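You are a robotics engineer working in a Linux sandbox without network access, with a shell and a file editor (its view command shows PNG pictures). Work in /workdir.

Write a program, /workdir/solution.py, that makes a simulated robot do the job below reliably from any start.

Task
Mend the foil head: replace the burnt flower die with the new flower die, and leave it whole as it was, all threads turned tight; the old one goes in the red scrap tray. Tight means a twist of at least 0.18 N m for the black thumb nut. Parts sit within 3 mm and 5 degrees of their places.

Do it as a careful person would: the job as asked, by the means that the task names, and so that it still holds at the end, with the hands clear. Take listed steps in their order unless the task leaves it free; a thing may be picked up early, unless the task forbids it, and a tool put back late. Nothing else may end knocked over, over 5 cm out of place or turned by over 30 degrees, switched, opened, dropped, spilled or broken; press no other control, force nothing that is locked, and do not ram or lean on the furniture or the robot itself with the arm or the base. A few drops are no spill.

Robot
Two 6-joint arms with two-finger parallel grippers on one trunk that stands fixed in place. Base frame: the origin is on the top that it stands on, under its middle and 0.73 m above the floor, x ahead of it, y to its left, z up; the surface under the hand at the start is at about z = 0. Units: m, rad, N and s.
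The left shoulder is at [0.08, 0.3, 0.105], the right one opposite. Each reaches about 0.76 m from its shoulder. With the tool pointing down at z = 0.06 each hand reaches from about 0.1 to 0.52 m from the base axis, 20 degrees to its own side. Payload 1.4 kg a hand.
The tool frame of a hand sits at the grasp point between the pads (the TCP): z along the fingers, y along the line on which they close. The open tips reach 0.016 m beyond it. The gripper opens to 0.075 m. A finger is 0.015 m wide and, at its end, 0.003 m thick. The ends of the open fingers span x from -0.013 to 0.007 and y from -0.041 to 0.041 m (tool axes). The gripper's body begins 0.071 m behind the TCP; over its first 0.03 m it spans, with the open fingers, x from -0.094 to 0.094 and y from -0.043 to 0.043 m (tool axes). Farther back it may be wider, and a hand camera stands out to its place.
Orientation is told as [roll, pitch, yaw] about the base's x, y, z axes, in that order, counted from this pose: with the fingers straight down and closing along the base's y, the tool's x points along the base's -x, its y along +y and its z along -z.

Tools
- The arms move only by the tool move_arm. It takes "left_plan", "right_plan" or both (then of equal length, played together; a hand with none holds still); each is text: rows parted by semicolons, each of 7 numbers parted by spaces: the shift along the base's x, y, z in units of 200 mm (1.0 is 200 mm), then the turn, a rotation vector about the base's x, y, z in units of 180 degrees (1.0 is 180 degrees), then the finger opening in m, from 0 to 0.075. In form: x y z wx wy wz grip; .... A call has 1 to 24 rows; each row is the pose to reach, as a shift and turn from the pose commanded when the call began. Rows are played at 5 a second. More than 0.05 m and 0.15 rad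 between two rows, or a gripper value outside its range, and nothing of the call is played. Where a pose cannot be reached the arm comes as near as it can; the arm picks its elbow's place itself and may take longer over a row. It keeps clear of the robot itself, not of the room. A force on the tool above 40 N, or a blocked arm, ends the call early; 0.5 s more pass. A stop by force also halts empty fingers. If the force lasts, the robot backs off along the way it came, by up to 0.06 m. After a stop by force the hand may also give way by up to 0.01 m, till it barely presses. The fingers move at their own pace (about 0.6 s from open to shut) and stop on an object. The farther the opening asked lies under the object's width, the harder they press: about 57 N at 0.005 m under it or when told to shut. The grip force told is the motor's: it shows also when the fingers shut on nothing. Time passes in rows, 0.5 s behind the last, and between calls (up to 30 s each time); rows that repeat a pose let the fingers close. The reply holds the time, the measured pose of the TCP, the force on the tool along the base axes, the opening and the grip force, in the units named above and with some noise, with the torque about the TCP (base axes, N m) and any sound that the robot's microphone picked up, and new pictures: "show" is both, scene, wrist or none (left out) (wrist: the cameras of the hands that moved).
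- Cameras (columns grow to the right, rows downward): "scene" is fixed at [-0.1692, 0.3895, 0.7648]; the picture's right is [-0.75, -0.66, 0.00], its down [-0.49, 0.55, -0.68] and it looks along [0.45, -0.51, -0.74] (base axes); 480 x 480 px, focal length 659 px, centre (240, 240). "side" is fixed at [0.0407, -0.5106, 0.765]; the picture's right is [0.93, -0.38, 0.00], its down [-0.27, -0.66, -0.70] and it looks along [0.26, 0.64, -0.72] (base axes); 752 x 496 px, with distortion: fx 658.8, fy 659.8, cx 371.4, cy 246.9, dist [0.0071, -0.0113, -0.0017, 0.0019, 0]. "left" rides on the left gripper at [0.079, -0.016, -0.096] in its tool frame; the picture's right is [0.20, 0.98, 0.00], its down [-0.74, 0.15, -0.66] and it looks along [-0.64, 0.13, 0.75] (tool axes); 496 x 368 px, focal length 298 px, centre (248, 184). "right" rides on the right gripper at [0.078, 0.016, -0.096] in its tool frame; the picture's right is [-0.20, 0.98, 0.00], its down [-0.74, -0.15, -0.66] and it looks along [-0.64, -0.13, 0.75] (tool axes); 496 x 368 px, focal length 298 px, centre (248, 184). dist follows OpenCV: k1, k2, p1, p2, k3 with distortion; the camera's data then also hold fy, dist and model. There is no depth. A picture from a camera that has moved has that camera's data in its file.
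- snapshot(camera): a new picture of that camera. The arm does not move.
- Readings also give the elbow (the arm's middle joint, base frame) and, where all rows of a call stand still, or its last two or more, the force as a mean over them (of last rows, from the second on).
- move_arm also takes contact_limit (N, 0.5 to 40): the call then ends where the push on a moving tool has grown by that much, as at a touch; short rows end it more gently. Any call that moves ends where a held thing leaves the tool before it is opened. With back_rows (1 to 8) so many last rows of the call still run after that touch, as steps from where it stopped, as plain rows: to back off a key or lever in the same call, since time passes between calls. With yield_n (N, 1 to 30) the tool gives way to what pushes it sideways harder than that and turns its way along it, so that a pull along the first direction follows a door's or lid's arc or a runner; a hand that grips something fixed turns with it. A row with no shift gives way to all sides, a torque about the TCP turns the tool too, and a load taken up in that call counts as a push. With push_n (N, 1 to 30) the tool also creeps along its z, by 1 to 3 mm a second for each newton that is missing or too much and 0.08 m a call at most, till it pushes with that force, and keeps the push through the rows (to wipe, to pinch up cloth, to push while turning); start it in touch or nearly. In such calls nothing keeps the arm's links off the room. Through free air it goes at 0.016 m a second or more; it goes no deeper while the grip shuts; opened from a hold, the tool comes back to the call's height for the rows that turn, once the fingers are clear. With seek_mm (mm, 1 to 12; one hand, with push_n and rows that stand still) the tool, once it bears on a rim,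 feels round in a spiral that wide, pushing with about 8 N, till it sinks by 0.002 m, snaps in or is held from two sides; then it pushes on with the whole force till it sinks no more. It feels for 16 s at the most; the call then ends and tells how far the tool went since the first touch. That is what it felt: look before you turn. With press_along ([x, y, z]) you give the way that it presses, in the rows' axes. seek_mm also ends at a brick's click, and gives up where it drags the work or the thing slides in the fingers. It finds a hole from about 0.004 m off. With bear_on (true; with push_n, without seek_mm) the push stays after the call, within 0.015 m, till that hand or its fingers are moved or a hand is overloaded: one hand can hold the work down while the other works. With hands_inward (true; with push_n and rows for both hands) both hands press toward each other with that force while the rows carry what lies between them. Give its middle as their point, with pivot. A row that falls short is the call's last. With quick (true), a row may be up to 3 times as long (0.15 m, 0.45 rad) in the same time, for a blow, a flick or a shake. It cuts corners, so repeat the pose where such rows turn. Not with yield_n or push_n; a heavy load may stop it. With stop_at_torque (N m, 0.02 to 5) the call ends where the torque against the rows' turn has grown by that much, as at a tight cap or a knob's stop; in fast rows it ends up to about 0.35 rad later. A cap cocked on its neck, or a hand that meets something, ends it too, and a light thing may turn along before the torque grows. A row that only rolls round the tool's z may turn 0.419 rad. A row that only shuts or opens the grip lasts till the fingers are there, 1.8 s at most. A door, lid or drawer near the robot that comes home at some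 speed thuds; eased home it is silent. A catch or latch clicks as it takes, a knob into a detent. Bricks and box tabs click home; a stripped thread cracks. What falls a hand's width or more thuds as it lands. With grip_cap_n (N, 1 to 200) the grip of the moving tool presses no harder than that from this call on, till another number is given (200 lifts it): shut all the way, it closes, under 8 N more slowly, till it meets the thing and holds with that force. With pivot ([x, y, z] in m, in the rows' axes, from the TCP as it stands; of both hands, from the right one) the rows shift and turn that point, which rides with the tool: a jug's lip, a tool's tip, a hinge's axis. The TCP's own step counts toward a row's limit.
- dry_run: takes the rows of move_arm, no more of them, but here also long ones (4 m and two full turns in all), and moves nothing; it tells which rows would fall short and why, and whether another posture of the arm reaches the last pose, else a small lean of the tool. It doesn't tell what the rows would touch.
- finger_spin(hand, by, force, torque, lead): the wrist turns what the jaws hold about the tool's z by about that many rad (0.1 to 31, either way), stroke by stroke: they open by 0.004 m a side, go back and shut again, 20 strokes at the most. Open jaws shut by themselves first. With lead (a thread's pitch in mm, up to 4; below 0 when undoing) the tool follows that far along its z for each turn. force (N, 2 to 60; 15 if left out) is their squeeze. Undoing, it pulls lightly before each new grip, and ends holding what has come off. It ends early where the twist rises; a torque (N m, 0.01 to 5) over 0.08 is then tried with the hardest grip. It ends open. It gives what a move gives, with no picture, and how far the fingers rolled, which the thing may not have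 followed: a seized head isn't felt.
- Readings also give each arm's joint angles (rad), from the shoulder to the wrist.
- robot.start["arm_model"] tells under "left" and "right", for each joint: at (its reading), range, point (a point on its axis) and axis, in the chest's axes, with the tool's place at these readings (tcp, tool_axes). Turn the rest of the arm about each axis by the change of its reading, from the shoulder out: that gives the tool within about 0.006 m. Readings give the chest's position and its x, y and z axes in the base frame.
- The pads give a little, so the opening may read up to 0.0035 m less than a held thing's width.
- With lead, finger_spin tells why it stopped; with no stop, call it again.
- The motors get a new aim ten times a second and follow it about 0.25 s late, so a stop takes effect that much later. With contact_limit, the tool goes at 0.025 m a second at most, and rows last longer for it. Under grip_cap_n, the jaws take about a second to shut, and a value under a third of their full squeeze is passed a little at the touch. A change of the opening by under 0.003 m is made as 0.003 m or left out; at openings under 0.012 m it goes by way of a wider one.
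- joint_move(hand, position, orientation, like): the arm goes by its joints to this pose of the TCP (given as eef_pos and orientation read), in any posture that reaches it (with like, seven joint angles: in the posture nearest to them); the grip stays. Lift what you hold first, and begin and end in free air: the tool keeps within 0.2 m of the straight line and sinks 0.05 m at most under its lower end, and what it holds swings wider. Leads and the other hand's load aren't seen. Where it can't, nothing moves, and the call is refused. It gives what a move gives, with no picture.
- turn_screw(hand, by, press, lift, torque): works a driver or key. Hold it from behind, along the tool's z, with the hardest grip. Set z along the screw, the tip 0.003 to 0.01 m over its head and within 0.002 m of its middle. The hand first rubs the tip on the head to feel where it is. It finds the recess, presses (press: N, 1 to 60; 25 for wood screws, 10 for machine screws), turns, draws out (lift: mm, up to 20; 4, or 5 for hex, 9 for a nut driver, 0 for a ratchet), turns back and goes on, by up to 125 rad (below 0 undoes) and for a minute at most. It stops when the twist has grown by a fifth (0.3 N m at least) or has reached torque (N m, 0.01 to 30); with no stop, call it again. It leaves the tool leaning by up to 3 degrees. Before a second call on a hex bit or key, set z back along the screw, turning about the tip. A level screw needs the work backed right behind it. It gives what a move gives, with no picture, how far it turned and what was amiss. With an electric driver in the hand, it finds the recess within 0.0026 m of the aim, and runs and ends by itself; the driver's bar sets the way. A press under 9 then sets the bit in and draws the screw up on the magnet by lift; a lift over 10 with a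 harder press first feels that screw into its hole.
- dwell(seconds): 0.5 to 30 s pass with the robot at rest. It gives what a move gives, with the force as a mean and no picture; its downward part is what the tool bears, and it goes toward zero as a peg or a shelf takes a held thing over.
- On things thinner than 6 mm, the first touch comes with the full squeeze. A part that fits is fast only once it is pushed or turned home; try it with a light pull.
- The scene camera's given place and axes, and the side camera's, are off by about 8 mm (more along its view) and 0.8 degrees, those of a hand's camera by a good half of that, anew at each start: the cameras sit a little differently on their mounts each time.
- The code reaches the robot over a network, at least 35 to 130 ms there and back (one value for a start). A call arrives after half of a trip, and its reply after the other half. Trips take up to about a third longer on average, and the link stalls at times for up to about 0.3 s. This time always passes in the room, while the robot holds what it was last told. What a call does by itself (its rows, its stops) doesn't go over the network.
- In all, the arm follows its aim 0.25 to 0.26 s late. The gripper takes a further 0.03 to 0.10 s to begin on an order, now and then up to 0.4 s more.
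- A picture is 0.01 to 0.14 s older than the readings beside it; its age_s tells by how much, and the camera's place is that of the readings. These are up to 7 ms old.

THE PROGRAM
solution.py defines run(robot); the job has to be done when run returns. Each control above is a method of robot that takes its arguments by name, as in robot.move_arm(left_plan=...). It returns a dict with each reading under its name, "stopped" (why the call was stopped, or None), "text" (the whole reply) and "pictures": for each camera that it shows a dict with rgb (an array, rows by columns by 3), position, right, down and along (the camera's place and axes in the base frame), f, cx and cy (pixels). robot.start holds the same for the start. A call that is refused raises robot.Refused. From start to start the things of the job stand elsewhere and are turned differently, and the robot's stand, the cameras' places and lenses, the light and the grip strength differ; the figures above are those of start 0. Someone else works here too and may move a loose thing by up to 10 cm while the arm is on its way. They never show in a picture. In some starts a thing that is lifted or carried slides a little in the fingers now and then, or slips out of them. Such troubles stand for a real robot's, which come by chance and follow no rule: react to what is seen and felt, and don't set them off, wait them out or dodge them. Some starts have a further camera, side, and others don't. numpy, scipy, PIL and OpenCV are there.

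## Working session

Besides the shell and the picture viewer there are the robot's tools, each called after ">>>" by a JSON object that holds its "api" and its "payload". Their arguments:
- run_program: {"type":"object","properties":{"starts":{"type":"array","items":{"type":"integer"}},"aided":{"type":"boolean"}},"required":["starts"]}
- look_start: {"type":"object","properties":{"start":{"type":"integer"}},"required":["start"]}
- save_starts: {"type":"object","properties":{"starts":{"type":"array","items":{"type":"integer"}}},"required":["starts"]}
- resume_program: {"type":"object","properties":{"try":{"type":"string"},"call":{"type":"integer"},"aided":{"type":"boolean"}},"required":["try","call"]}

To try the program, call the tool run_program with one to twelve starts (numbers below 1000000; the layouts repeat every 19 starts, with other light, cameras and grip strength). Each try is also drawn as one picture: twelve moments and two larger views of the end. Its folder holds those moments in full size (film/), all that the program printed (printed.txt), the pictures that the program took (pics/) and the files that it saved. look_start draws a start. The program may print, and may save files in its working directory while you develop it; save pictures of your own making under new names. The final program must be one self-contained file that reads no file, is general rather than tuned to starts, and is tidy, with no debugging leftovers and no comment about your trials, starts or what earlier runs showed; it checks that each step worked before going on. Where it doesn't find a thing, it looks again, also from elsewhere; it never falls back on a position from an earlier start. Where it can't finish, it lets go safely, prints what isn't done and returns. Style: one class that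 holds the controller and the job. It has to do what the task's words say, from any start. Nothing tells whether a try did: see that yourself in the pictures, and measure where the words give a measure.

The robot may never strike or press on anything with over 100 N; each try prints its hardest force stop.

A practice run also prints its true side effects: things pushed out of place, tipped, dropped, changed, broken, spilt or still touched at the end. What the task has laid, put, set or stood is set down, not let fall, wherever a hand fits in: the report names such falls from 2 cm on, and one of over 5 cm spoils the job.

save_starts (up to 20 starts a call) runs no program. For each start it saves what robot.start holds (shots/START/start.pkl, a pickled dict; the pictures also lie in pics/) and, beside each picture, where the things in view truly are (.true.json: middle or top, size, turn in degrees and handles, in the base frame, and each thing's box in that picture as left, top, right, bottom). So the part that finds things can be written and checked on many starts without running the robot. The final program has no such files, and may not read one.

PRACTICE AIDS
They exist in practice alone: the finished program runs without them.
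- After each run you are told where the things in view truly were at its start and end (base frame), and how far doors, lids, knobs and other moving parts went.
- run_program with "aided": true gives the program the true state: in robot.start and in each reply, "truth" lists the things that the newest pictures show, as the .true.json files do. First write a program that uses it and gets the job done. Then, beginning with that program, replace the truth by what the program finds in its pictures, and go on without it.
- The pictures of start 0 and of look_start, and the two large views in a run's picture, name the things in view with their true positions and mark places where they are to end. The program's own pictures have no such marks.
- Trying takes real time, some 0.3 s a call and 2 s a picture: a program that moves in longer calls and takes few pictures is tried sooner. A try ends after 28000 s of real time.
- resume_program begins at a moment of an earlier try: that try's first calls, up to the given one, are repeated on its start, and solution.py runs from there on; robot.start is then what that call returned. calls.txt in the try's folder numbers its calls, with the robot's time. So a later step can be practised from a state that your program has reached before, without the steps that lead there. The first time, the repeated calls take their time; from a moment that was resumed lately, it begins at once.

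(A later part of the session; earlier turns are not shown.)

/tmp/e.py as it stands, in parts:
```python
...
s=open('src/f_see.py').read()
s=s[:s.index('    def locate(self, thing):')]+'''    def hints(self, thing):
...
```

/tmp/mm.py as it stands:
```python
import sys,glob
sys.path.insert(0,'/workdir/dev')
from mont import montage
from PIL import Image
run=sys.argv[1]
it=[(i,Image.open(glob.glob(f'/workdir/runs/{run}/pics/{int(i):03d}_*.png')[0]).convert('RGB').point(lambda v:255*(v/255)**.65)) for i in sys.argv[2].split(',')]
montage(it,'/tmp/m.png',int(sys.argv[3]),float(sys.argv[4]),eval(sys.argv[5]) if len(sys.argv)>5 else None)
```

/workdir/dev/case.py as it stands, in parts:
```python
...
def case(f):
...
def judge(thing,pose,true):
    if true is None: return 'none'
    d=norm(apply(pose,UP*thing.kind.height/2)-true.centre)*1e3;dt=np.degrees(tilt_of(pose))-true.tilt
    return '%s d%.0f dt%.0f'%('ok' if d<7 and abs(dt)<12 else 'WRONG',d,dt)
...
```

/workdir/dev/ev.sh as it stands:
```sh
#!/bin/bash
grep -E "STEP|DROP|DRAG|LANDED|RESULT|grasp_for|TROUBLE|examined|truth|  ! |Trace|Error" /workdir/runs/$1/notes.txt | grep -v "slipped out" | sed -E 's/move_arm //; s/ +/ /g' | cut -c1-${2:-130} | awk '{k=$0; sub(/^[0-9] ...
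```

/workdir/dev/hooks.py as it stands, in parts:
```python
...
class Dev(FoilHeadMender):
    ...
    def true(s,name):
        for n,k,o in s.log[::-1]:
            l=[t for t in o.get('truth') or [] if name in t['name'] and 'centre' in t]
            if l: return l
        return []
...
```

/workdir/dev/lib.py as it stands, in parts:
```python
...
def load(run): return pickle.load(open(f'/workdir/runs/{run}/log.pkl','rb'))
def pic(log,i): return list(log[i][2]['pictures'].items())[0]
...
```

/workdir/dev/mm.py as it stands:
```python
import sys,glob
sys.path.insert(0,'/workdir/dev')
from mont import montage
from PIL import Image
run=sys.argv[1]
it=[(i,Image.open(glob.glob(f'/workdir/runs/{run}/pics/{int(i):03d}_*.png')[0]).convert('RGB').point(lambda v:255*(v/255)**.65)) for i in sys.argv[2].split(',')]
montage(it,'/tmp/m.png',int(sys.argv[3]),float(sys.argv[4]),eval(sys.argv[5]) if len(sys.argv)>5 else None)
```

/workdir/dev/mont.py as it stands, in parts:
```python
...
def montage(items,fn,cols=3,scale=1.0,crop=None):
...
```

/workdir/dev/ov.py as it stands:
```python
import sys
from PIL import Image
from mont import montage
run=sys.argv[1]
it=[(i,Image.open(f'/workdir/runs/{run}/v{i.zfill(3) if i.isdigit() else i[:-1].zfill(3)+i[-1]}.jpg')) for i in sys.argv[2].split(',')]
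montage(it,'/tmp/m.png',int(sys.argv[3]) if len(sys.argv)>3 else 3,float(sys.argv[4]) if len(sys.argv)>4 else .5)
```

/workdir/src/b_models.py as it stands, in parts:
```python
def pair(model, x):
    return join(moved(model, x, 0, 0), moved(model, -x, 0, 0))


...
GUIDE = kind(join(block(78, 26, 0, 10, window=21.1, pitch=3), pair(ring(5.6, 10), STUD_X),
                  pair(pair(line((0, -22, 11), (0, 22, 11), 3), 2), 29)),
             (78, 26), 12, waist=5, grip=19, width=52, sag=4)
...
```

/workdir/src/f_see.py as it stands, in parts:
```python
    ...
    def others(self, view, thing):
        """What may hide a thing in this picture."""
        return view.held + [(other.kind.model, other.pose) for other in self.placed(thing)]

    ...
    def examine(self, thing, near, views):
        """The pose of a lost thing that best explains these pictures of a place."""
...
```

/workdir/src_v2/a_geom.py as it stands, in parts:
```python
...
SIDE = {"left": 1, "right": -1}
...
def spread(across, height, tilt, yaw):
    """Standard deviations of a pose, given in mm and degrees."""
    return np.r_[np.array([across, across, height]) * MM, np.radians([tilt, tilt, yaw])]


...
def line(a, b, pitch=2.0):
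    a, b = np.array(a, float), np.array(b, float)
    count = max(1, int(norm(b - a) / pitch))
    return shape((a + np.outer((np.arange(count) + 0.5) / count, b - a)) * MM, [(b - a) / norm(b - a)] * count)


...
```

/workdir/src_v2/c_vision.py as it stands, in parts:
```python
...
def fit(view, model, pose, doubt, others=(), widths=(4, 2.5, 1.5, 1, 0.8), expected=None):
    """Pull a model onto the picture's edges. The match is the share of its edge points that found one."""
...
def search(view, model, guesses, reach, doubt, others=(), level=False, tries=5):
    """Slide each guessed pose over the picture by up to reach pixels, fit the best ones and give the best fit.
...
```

>>> {"api": "run_program", "payload": {"starts": [71,72,73,74], "aided": true}}

```text
start 71: the program ran to its end; ended at 678 s after 274 calls; force stops 0; side effects: none; picture: runs/026_start71/film.png
truly, at the start (base frame, m): new flower die middle [0.25, -0.29, 0.016], turned -31.0 degrees; black die frame middle [0.26, -0.13, 0.029], turned -90.0 degrees; silver foil guide middle [0.26, -0.13, 0.04], turned -90.0 degrees; black thumb nut middle [0.26, -0.066, 0.055], turned -90.0 degrees; black thumb nut middle [0.26, -0.194, 0.055], turned -90.0 degrees; burnt flower die middle [0.26, -0.13, 0.032], turned -90.0 degrees; scrap top [0.315, 0.071, 0.004], turned -56.0 degrees; red scrap tray middle [0.315, 0.071, 0.015], turned -56.0 degrees; foil head leaflet middle [0.564, -0.03, 0.133], turned -91.0 degrees; white mouth seal middle [0.3, -0.695, 0.006], turned 90.0 degrees
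truly, at the end (base frame, m): new flower die middle [0.25, -0.29, 0.016], turned -31.0 degrees; black die frame middle [0.26, -0.13, 0.029], turned -90.0 degrees; silver foil guide middle [0.19, -0.105, 0.009], turned -101.0 degrees; black thumb nut middle [0.237, -0.355, 0.011], turned -154.0 degrees; black thumb nut middle [0.33, -0.28, 0.011], turned -87.0 degrees; burnt flower die middle [0.26, -0.13, 0.032], turned -90.0 degrees; scrap top [0.315, 0.071, 0.004], turned -56.0 degrees; red scrap tray middle [0.315, 0.071, 0.015], turned -56.0 degrees; foil head leaflet middle [0.564, -0.03, 0.133], turned -91.0 degrees
5:FAIL11 x x x x x x x

start 72: the program ran to its end; ended at 776 s after 306 calls; force stops 0; side effects: none; picture: runs/026_start72/film.png
truly, at the start (base frame, m): new flower die middle [0.136, -0.128, 0.016], turned 165.0 degrees; black die frame middle [0.31, 0.02, 0.029], turned -90.0 degrees; silver foil guide middle [0.31, 0.02, 0.04], turned -90.0 degrees; black thumb nut middle [0.31, 0.084, 0.055], turned -90.0 degrees; black thumb nut middle [0.31, -0.044, 0.055], turned -90.0 degrees; burnt flower die middle [0.31, 0.02, 0.032], turned -90.0 degrees; scrap top [0.176, 0.199, 0.004], turned -99.0 degrees; red scrap tray middle [0.176, 0.199, 0.015], turned -99.0 degrees; white mouth seal middle [0.35, -0.545, 0.006], turned 90.0 degrees; foil head leaflet middle [0.5, -0.001, 0.133], turned -90.0 degrees; orange shoulder ring middle [0.255, -0.565, 0.007], turned 90.0 degrees; silvered glass liner middle [0.365, -0.64, 0.078], turned 90.0 degrees; black liner cushion middle [0.255, -0.655, 0.01], turned 90.0 degrees
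truly, at the end (base frame, m): new flower die middle [0.136, -0.128, 0.016], turned 165.0 degrees; black die frame middle [0.31, 0.02, 0.029], turned -90.0 degrees; silver foil guide middle [0.377, 0.056, 0.006], turned -88.0 degrees; black thumb nut middle [0.381, 0.33, 0.011], turned -37.0 degrees; black thumb nut middle [0.31, -0.148, 0.011], turned -84.0 degrees; burnt flower die middle [0.31, 0.02, 0.032], turned -90.0 degrees; scrap top [0.176, 0.199, 0.004], turned -99.0 degrees; red scrap tray middle [0.176, 0.199, 0.015], turned -99.0 degrees; orange shoulder ring middle [0.255, -0.565, 0.007], turned 90.0 degrees; white mouth seal middle [0.35, -0.545, 0.006], turned 90.0 degrees; silvered glass liner middle [0.365, -0.64, 0.078], turned 90.0 degrees; black liner cushion middle [0.255, -0.655, 0.01], turned 90.0 degrees; foil head leaflet middle [0.501, -0.001, 0.133], turned -90.0 degrees
7:25 0:9 x x x x x x

start 73: the program ran to its end; ended at 1929 s after 732 calls; force stops 0; side effects: dh scrap is still touched; picture: runs/026_start73/film.png
truly, at the start (base frame, m): new flower die middle [0.216, -0.17, 0.016], turned -11.0 degrees; black die frame middle [0.26, 0.02, 0.029], turned -90.0 degrees; silver foil guide middle [0.26, 0.02, 0.04], turned -90.0 degrees; black thumb nut middle [0.26, 0.084, 0.055], turned -90.0 degrees; black thumb nut middle [0.26, -0.044, 0.055], turned -90.0 degrees; burnt flower die middle [0.26, 0.02, 0.032], turned -90.0 degrees; scrap top [0.162, -0.027, 0.004], turned 91.0 degrees; foil head leaflet middle [0.51, 0.099, 0.133], turned -101.0 degrees; orange shoulder ring middle [0.205, -0.565, 0.007], turned 90.0 degrees; silvered glass liner middle [0.315, -0.64, 0.078], turned 90.0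 degrees; red scrap tray middle [0.162, -0.027, 0.015], turned 91.0 degrees; black liner cushion middle [0.205, -0.655, 0.01], turned 90.0 degrees
truly, at the end (base frame, m): new flower die middle [0.217, -0.171, 0.016], turned -11.0 degrees; black die frame middle [0.26, 0.02, 0.029], turned -90.0 degrees; silver foil guide middle [0.185, -0.082, 0.006], turned 80.0 degrees; black thumb nut middle [0.151, 0.112, 0.013], turned -94.0 degrees; black thumb nut middle [0.295, -0.15, 0.011], turned -95.0 degrees; burnt flower die middle [0.26, 0.02, 0.032], turned -90.0 degrees; scrap top [0.1, -0.024, 0.004], turned 99.0 degrees; red scrap tray middle [0.1, -0.024, 0.015], turned 99.0 degrees; foil head leaflet middle [0.514, 0.099, 0.133], turned -100.0 degrees
e "solution.py", line 1202, in grasp_for
    raise RuntimeError(f"the {part.name} lay where the {hand} hand could not grip it")
RuntimeError: the foil guide lay where the right hand could not grip it

23:38 45:FAIL31 x 39:FAIL116 x

start 74: the program ran to its end; ended at 1107 s after 465 calls; force stops 0; side effects: none; picture: runs/026_start74/film.png
truly, at the start (base frame, m): new flower die middle [0.198, -0.213, 0.016], turned -85.0 degrees; black die frame middle [0.26, -0.03, 0.029], turned -90.0 degrees; silver foil guide middle [0.26, -0.03, 0.04], turned -90.0 degrees; black thumb nut middle [0.26, 0.034, 0.055], turned -90.0 degrees; black thumb nut middle [0.26, -0.094, 0.055], turned -90.0 degrees; burnt flower die middle [0.26, -0.03, 0.032], turned -90.0 degrees; scrap top [0.269, 0.221, 0.004], turned -85.0 degrees; red scrap tray middle [0.269, 0.221, 0.015], turned -85.0 degrees; white mouth seal middle [0.3, -0.595, 0.006], turned 90.0 degrees; foil head leaflet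 middle [0.489, -0.03, 0.133], turned -105.0 degrees; orange shoulder ring middle [0.205, -0.615, 0.007], turned 90.0 degrees; silvered glass liner middle [0.315, -0.69, 0.078], turned 90.0 degrees; black liner cushion middle [0.205, -0.705, 0.01], turned 90.0 degrees
truly, at the end (base frame, m): new flower die middle [0.198, -0.213, 0.016], turned -85.0 degrees; black die frame middle [0.26, -0.03, 0.029], turned -90.0 degrees; silver foil guide middle [0.33, -0.087, 0.006], turned -94.0 degrees; black thumb nut middle [0.362, 0.288, 0.011], turned -21.0 degrees; black thumb nut middle [0.149, 0.104, 0.011], turned -18.0 degrees; burnt flower die middle [0.26, -0.03, 0.032], turned -90.0 degrees; scrap top [0.269, 0.221, 0.004], turned -85.0 degrees; red scrap tray middle [0.269, 0.221, 0.015], turned -85.0 degrees; foil head leaflet middle [0.491, -0.03, 0.133], turned -105.0 degrees
46:54 180:FAIL11 172:28 180:FAIL9 x x x x
```

```bash
cd /workdir; for s in 71 72 73 74; do echo == $s; bash dev/ev.sh 026_start$s 150 | grep -v "  truth" | grep -v "^[0-9]* truth" | head -60; done
```

```text
== 71
250 DROP foil guide [213.2 -91.8 64.2]
257 LANDED ([0.19, -0.105, 0.009], 5)
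265 examined foil guide 2247 9 0.647 3 [192.7 -107.7 4.5] 5.13
268 RESULT False 11 ([0.19, -0.105, 0.009], 5)
274 examined foil guide 1651 15 0.846 3 [192.3 -107.8 4.5] 5.04
274 TROUBLE in drop the foil guide lay where the right hand could not grip it
== 72
246 DROP foil guide [269.7 57.2 74.9]
253 LANDED ([0.252, 0.042, 0.01], 7)
259 examined foil guide 2352 11 0.783 3 [249.7 48.2 5.5] 10.9
260 DRAG foil guide [244.0 42.6 23.0] [201.6 0.2 23.0]
266 TROUBLE the foil guide lay where the left hand could not grip it
274 examined foil guide 548 16 0.968 3 [216.7 18.4 1.4] 0.979
278 RESULT True 25 ([0.222, 0.012, 0.006], 0)
292 DROP foil guide [323.6 53.6 78.9]
297 LANDED ([0.377, 0.056, 0.006], 0)
303 examined foil guide 2208 10 0.803 3 [373.2 62.6 1.1] 0.496
306 RESULT True 9 ([0.377, 0.056, 0.006], 0)
306 TROUBLE in drop the foil guide lay where the left hand could not grip it
== 73
266 DROP foil guide [258.9 -21.9 78.2]
272 LANDED ([0.315, -0.015, 0.036], 23)
280 examined foil guide 2497 9 0.973 3 [309.6 -25.0 30.4] 23.3
280 grasp_for right part tilt 23.3 lean 0.0768 left 23.3 roll -1.24 r 0.372
282 grasp_for right part tilt 22.9 lean 0.104 left 22.9 roll -1.25 r 0.372
284 grasp_for right part tilt 22.8 lean 0.16 left 22.8 roll -1.25 r 0.373
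307 examined foil guide 746 17 0.906 3 [357.8 -224.5 0.2] 1.43
310 RESULT True 38 ([0.367, -0.211, 0.006], 0)
324 DROP foil guide [243.2 55.4 78.0]
329 LANDED ([0.211, 0.058, 0.023], 45)
337 examined foil guide 2494 6 0.522 3 [213.7 50.3 20.4] 44.6
343 examined foil guide 2498 10 0.577 3 [213.4 49.3 20.2] 42.5
343 DRAG foil guide [210.3 56.6 25.0] [187.4 112.1 25.0]
349 TROUBLE the foil guide lay where the left hand could not grip it
357 examined foil guide 2467 12 0.593 3 [199.3 90.4 4.9] 5.13
360 RESULT False 31 ([0.201, 0.098, 0.01], 7)
366 examined foil guide 2490 12 0.61 3 [200.1 91.1 6.2] 8.33
366 DRAG foil guide [203.2 98.5 23.8] [226.2 153.9 23.8]
372 TROUBLE in drop the foil guide lay where the left hand could not grip it
380 examined foil guide 2430 13 0.684 3 [212.2 131.5 4.9] 11.2
380 grasp_for left part tilt 11.2 lean 11.2 left 0.377 roll -0.927 r 0.224
416 DROP foil guide [199.1 -91.5 74.9]
421 LANDED ([0.202, -0.067, 0.021], 39)
429 examined foil guide 2497 7 0.809 3 [191.6 -74.7 17.2] 38.5
431 DRAG foil guide [185.9 -69.0 23.0] [143.5 -26.6 23.0]
437 TROUBLE the foil guide lay where the right hand could not grip it
445 examined foil guide 2494 9 0.719 3 [170.6 -58.7 20.7] 42.1
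447 DRAG foil guide [170.6 -50.7 23.0] [170.6 9.3 23.0]
453 TROUBLE the foil guide lay where the right hand could not grip it
461 examined foil guide 2496 6 0.658 3 [179.8 -21.6 19.3] 46.4
463 DRAG foil guide [179.8 -29.6 47.8] [179.8 -89.6 47.8]
469 TROUBLE the foil guide lay where the right hand could not grip it
477 examined foil guide 2495 10 0.812 3 [184.7 -63.7 19.2] 39.7
479 DRAG foil guide [184.7 -55.7 23.0] [184.7 4.3 23.0]
485 TROUBLE the foil guide lay where the right hand could not grip it
493 examined foil guide 2499 10 0.736 3 [184.5 -20.5 17.6] 40
495 DRAG foil guide [181.5 -27.9 47.8] [158.5 -83.4 47.8]
502 TROUBLE the foil guide lay where the right hand could not grip it
510 examined foil guide 2491 11 0.823 3 [168.3 -58.3 19.2] 38.2
512 DRAG foil guide [171.4 -50.9 23.0] [194.4 4.5 23.0]
519 TROUBLE the foil guide lay where the right hand could not grip it
527 examined foil guide 2499 10 0.705 3 [180.5 -29.4 17.3] 40.7
529 DRAG foil guide [180.5 -21.4 23.0] [180.5 38.6 23.0]
535 TROUBLE the foil guide lay where the right hand could not grip it
537 RESULT False 116 ([0.193, -0.007, 0.021], 39)
547 examined foil guide 2495 6 0.458 3 [184.0 -8.8 21.1] 40.3
582 DRAG foil guide [181.0 -16.2 23.0] [158.0 -71.6 23.0]
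589 TROUBLE in drop the foil guide lay where the right hand could not grip it
597 examined foil guide 2493 9 0.744 3 [179.1 -27.9 20.4] 40.4
599 DRAG foil guide [179.1 -19.9 23.0] [179.1 40.1 23.0]
605 TROUBLE the foil guide lay where the right hand could not grip it
615 examined foil guide 2496 7 0.541 3 [184.2 -5.1 19.8] 40
642 DRAG foil guide [181.1 -12.5 23.0] [158.2 -68.0 23.0]
649 TROUBLE the foil guide lay where the right hand could not grip it
657 examined foil guide 2493 10 0.725 3 [180.7 -20.7 18.3] 40.1
659 DRAG foil guide [177.6 -28.1 47.8] [154.6 -83.5 47.8]
666 TROUBLE the foil guide lay where the right hand could not grip it
674 examined foil guide 2493 10 0.846 3 [165.5 -57.6 19.9] 39.1
676 DRAG foil guide [168.6 -50.2 23.0] [191.5 5.2 23.0]
683 TROUBLE the foil guide lay where the right hand could not grip it
== 74
277 DROP foil guide [211.5 -101.2 76.0]
284 LANDED ([0.22, -0.102, 0.023], 46)
290 examined foil guide 2384 11 0.882 3 [213.2 -107.2 19.9] 45.3
291 DRAG foil guide [205.8 -104.1 23.8] [150.3 -81.1 23.8]
297 TROUBLE the foil guide lay where the right hand could not grip it
305 examined foil guide 1025 11 0.782 3 [204.8 -102.3 20.2] 43.7
306 DRAG foil guide [197.4 -99.3 23.0] [142.0 -76.3 23.0]
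312 TROUBLE the foil guide lay where the right hand could not grip it
320 examined foil guide 636 11 0.832 3 [199.0 -96.6 18.7] 40.3
321 DRAG foil guide [193.4 -91.0 23.8] [150.9 -48.5 23.8]
327 TROUBLE the foil guide lay where the right hand could not grip it
335 examined foil guide 636 14 0.904 3 [166.2 -67.9 1.6] 0.701
338 RESULT True 54 ([0.176, -0.064, 0.006], 0)
355 DROP foil guide [228.2 8.1 76.3]
360 LANDED ([0.177, 0.034, 0.006], 180)
368 examined foil guide 2470 8 0.577 3 [172.1 29.7 1.3] 3.53
371 RESULT False 11 ([0.177, 0.034, 0.006], 180)
377 examined foil guide 1376 13 0.74 3 [172.8 32.0 4.7] 0.95
393 DROP foil guide [234.1 6.7 77.1]
399 LANDED ([0.203, 0.025, 0.009], 172)
405 examined foil guide 2441 12 0.622 3 [199.9 20.4 8.0] 8.51
407 DRAG foil guide [194.2 14.7 23.0] [151.8 -27.7 23.0]
413 TROUBLE the foil guide lay where the left hand could not grip it
424 examined foil guide 634 11 0.684 3 [170.9 -10.6 2.8] 1.28
427 RESULT True 28 None
444 DROP foil guide [266.1 -83.2 75.7]
450 LANDED ([0.33, -0.087, 0.006], 180)
456 examined foil guide 2436 11 0.696 3 [320.1 -100.7 3.8] 0.555
459 RESULT False 9 ([0.33, -0.087, 0.006], 180)
465 examined foil guide 1135 13 0.739 3 [320.3 -100.8 3.7] 0.714
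465 TROUBLE in drop the foil guide lay where the right hand could not grip it
```

```bash
cd /workdir; for d in runs/01[1-8]_* runs/02[1246]_* ; do if [ -f $d/notes.txt ] && grep -q "left the tool" $d/notes.txt; then echo == $d; grep -A40 -B3 "left the tool" $d/notes.txt | grep -E "left the tool|examined|located|truth|hold |DROP" | head -8 | cut -c1-150; fi; done 2>/dev/null | head -70; python3 dev/mm.py 023_start63 421,429,432,434,437,440,444,450,453,455,458,461 4 0.6
```

```text
== runs/013_start2
226 hold foil guide 0.792 231 [0.5 0.2 -0.5 -0.5 0.4 -0.0] [0.3 0.2 21.5]
227   ! move_arm right stopped in row 9 (right hand): the held thing left the tool; the commanded pose is now the measured one []
== runs/014_start0
249   ! move_arm left stopped in row 11 (left hand): the held thing left the tool; the commanded pose is now the measured one []
== runs/021_start36
346 hold die frame 0.717 158 [0.4 0.1 -0.3 -0.4 -0.1 0.0] [-0.1 0.1 18.5]
347   ! move_arm right stopped in row 9 (right hand): the held thing left the tool; the commanded pose is now the measured one []
355 examined die frame 2187 21 1.17 3 [180.9 -33.5 2.1] 0.935
355    truth [([0.186, -0.029, 0.005], -86.0, 0)]
370 hold die frame 0.728 160 [-0.3 0.1 -0.2 -0.7 0.1 0.0] [-0.1 0.1 23.1]
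372 hold die frame 0.747 160 [0.1 0.0 -0.1 -0.3 -0.1 -0.0] [0.1 0.1 23.0]
376 hold die frame 0.755 160 [-0.0 -0.0 0.1 -0.1 -0.3 0.0] [0.0 0.1 23.1]
376    truth [([0.259, -0.03, 0.069], -90.0, 0)]
== runs/024_start65
217   ! move_arm right stopped in row 12 (right hand): the held thing left the tool; the commanded pose is now the measured one []
225 examined foil guide 2492 30 0.68 3 [260.4 -87.6 32.0] 1.58
225    truth [([0.26, -0.08, 0.04], -90.0, 0)]
237 hold foil guide 0.724 238 [0.8 0.2 -0.6 -0.6 0.3 0.4] [1.1 0.2 17.7]
240 hold foil guide 0.712 237 [0.1 0.1 -0.1 -0.2 0.0 -0.0] [1.1 0.3 17.6]
257 hold die frame 0.696 180 [-0.5 -0.3 1.8 -0.5 0.4 0.0] [0.4 -0.3 20.3]
260 hold die frame 0.709 168 [0.4 0.1 -0.2 -0.5 -0.1 -0.2] [0.8 -0.1 20.0]
335   ! move_arm right stopped in row 4 (right hand): the held thing left the tool; the commanded pose is now the measured one []
```

```bash
cd /workdir; sed -n '/^290 /,/^306 /p' runs/026_start74/notes.txt | cut -c1-160; python3 - <<'EOF'
exec(open('/workdir/dev/lib.py').read())
log=load('026_start74')
for i in range(291,299):
    n,k,o=log[i]
    if n=='move_arm': print(i,o['right_eef_pos'],o['right_orientation'],o['right_wrist_force'],o['right_finger_gap'])
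EOF
python3 dev/ov.py 026_start74 290,290b,290c,368,368b,368c 3 0.47
```

```text
290 head right 0.575 867 [-0.4 1.2 0.4 0.0 0.3 0.0]
290 head right 0.619 528 [0.7 1.0 -0.3 0.2 0.8 0.0]
290 head right 0.624 731 [0.9 0.7 0.5 0.1 0.5 0.0]
290 examined foil guide 2384 11 0.882 3 [213.2 -107.2 19.9] 45.3
290    truth [([0.22, -0.102, 0.023], -71.0, 46)]
291 dry right 4 every row is in reach
291 DRAG foil guide [205.8 -104.1 23.8] [150.3 -81.1 23.8]
292 travel right [205.8 -104.1 88.8] top 121 miss [-0.4 1.4 0.7 0.5 -0.2 0.1]
294 settle right [0.8 0.0 0.6 -0.1 -0.0 -0.1]
297 TROUBLE the foil guide lay where the right hand could not grip it
300 travel right [155.1 -115.5 120.0] top 120 miss [-1.4 -1.4 -1.3 -0.4 0.6 -0.4]
302 travel right [188.7 -111.3 120.0] top 121 miss [-0.2 -0.2 0.2 -0.2 -0.1 0.6]
304 travel right [129.2 -112.3 120.0] top 120 miss [-0.6 -0.5 -1.0 0.1 0.3 -0.5]
305 head right 0.551 815 [-0.3 -0.0 0.4 0.0 0.1 -0.1]
305 head right 0.659 553 [0.5 -0.5 -0.3 0.1 0.2 -0.1]
305 head right 0.597 449 [-2.9 4.3 3.0 -1.2 0.2 -1.1]
305 examined foil guide 1025 11 0.782 3 [204.8 -102.3 20.2] 43.7
305    truth [([0.212, -0.098, 0.023], -73.0, 46)]
306 dry right 3 every row is in reach
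292 [0.2142, -0.1101, 0.0861] [0.058, 0.033, 1.153] [-0.3, 0.5, -0.5] 0.0751
293 [0.2143, -0.1101, 0.0861] [0.058, 0.033, 1.153] [-0.7, -0.6, 0.4] 0.0
294 [0.2144, -0.1088, 0.0724] [0.056, 0.024, 1.154] [-0.6, -0.2, -1.0] 0.0
295 [0.2103, -0.1117, 0.0351] [0.058, 0.03, 1.15] [-0.7, -1.4, 8.5] 0.0
296 [0.1647, -0.0947, 0.0241] [0.021, 0.03, 1.152] [3.4, 2.3, 0.9] 0.0
297 [0.1606, -0.0932, 0.024] [0.031, 0.031, 1.152] [0.0, -2.5, 0.6] 0.0
298 [0.1629, -0.0902, 0.1029] [0.031, 0.021, 1.152] [-0.1, 0.0, -0.9] 0.0
```

View /tmp/m.png

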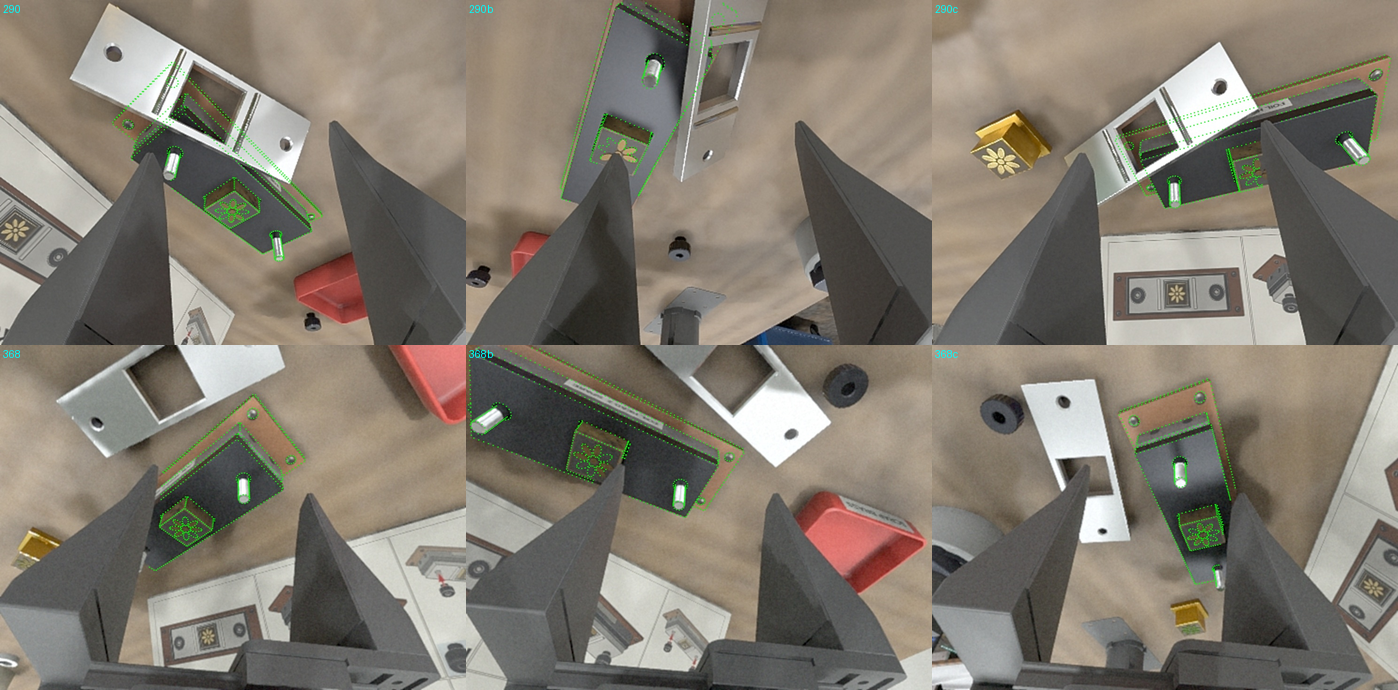

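```bash
cd /workdir; for d in runs/019_* runs/020_*; do grep -A1 -E "(examined|located) die frame" $d/notes.txt | grep truth | sed "s|^|$d |" | cut -c1-120; done; python3 - <<'EOF'
exec(open('/workdir/dev/lib.py').read())
log=load('026_start74')
for t in log[0][2]['truth']:
    if 'frame' in t['name'] or 'guide' in t['name'] or 'nut' in t['name'] or 'new' in t['name']: print(t)
EOF
```

```text
runs/019_start31 277    truth [([0.179, -0.081, 0.005], -89.0, 0)]
runs/020_start32 350    truth [([0.381, 0.07, 0.005], -93.0, 180)]
runs/020_start34 368    truth [([0.214, 0.02, 0.005], -90.0, 0)]
runs/020_start35 339    truth [([0.26, 0.02, 0.029], -90.0, 0)]
{'name': 'new flower die', 'centre': [0.198, -0.213, 0.016], 'size': [0.042, 0.042, 0.032], 'yaw': -85.0, 'tilt': 0, 'foot_top_z': [0.0, 0.032]}
{'name': 'black die frame', 'centre': [0.26, -0.03, 0.029], 'size': [0.164, 0.058, 0.01], 'yaw': -90.0, 'tilt': 0, 'foot_top_z': [0.024, 0.034]}
{'name': 'silver foil guide', 'centre': [0.26, -0.03, 0.04], 'size': [0.156, 0.052, 0.012], 'yaw': -90.0, 'tilt': 0, 'foot_top_z': [0.034, 0.046]}
{'name': 'black thumb nut', 'centre': [0.26, 0.034, 0.055], 'size': [0.026, 0.026, 0.022], 'yaw': -90.0, 'tilt': 0, 'foot_top_z': [0.044, 0.066]}
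{'name': 'black thumb nut', 'centre': [0.26, -0.094, 0.055], 'size': [0.026, 0.026, 0.022], 'yaw': -90.0, 'tilt': 0, 'foot_top_z': [0.044, 0.066]}
```

```bash
cd /workdir; python3 - <<'EOF'
exec(open('/workdir/dev/lib.py').read())
from PIL import Image
it=[]
for run,n in (('020_start32',350),('020_start34',368)):
    log=load(run)
    for i in [i for i in range(n-9,n+1) if log[i][0]=='snapshot' and log[i][1]['camera'] in SIDE][-3:]:
        it.append((f'{run} {i}',(255*(pic(log,i)[1]['rgb']/255.)**.55).astype(np.uint8)))
montage(it,'/tmp/m.png',3,.95)
EOF
```

```text
(no output)
```

View /tmp/m.png

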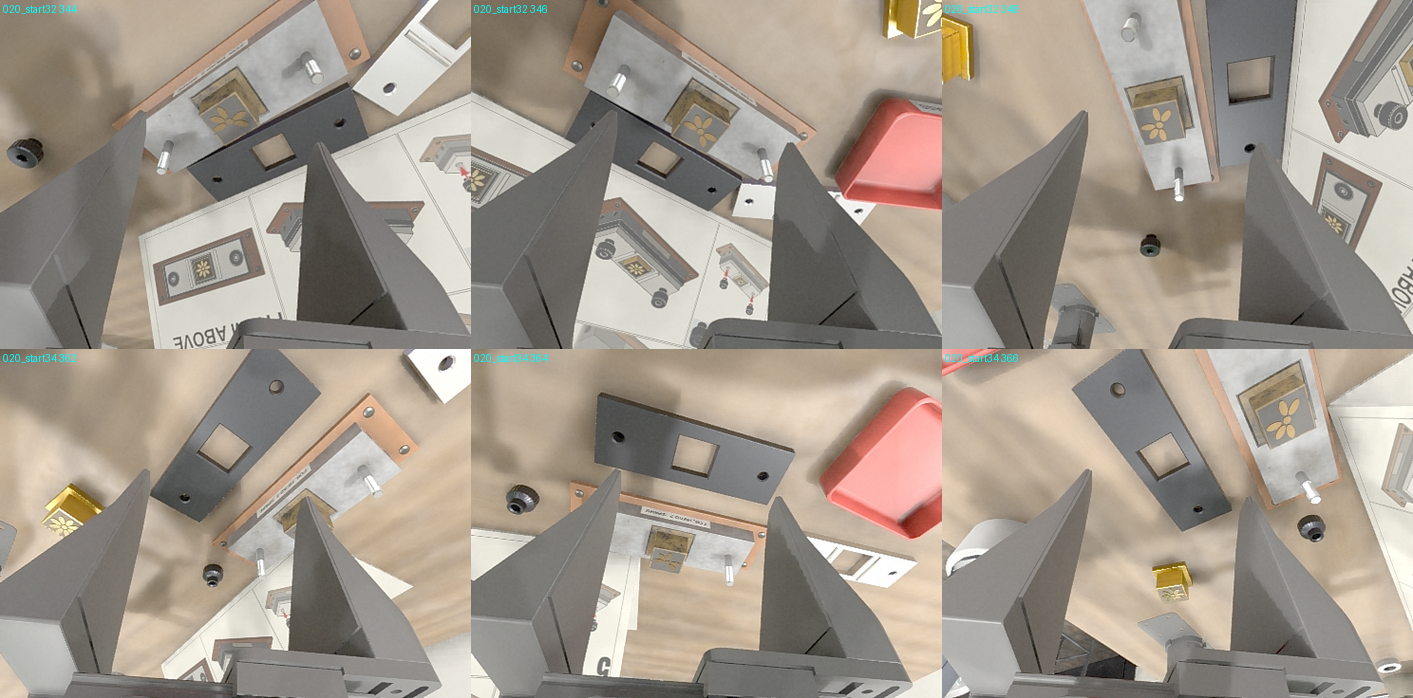

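```bash
cd /workdir; cat > /tmp/r.py <<'EOF'
import sys
sys.argv=['x']
exec(open('/workdir/dev/case.py').read())
RID=pair(pair(line((0,-22,11),(0,22,11),3),2),29)
for f in sorted(glob.glob('/workdir/runs/026_*/case*.pkl')):
    n=int(f[-7:-4]);s,thing,near,vs,true=case(f)
    if true is None or ('73' in f and n>470): continue
    b=s.examine(thing,near,vs)
    if b.score<=0: print(f,'none');continue
    out=[]
    for v in vs:
        g=search(v,GUIDE.model,[b.pose],6,spread(3,3,3,3),s.others(v,thing))
        r=fit(v,RID,g.pose,spread(.3,.3,.3,.3),s.others(v,thing),(1.5,1))
        out.append('%.2f(%d)'%(r.match,r.count))
    print(f[18:-4],true.tilt,'%.2f'%b.score,judge(thing,b.pose,true),*out,flush=True)
EOF
time python3 /tmp/r.py
```

```text
start71/case265 5 0.65 ok d5 dt0 0.74(55) 0.75(56) 0.77(54)
start71/case274 5 0.85 ok d5 dt0 0.78(54) 0.88(56) 0.72(49)
start72/case259 7 0.78 ok d2 dt4 0.78(49) 0.82(44) 0.89(56)
start72/case274 0 0.97 ok d3 dt1 0.79(56) 0.65(56) 0.83(56)
start72/case303 0 0.80 ok d1 dt0 0.75(56) 0.80(52) 0.96(56)
start73/case280 23 0.97 ok d2 dt0 0.96(56) 0.62(45) 0.97(52)
start73/case307 0 0.91 WRONG d8 dt1 0.78(56) 0.98(56) 0.95(56)
start73/case337 45 0.53 ok d3 dt-0 0.75(31) 0.87(42) 0.58(42)
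start73/case343 45 0.58 ok d2 dt-3 0.87(32) 0.89(42) 0.54(43)
start73/case357 7 0.59 ok d2 dt-2 0.97(48) 0.79(54) 0.82(56)
start73/case366 7 0.61 ok d3 dt1 0.93(49) 0.80(54) 0.96(56)
start73/case380 8 0.70 ok d4 dt3 0.84(50) 0.77(53) 0.97(55)
start73/case429 39 0.81 ok d4 dt-0 0.77(48) 0.70(52) 0.49(54)
start73/case445 41 0.72 ok d5 dt1 0.71(49) 0.66(56) 0.67(43)
start73/case461 46 0.77 ok d3 dt2 0.59(50) 0.66(48) 1.00(23)
start74/case290 46 0.88 ok d6 dt-1 0.94(47) 0.68(51) 0.93(52)
start74/case305 46 0.78 ok d6 dt-2 0.89(45) 0.81(55) 0.98(40)
start74/case320 43 0.83 ok d6 dt-3 0.95(43) 0.79(56) 0.97(45)
start74/case335 0 0.90 ok d6 dt1 0.86(56) 0.90(56) 0.75(46)
start74/case368 180 0.58 WRONG d5 dt-176 0.02(49) 0.01(39) 0.02(44)
start74/case377 180 0.74 WRONG d8 dt-179 0.02(56) 0.02(35) 0.01(56)
start74/case405 172 0.62 WRONG d7 dt-163 0.02(52) 0.01(51) 0.01(56)
start74/case456 180 0.70 WRONG d8 dt-179 0.00(56) 0.00(56) 0.00(56)
start74/case465 180 0.74 WRONG d7 dt-179 0.00(56) 0.00(56) 0.00(56)
real	3m41.411s
user	3m41.319s
sys	0m0.188s
```

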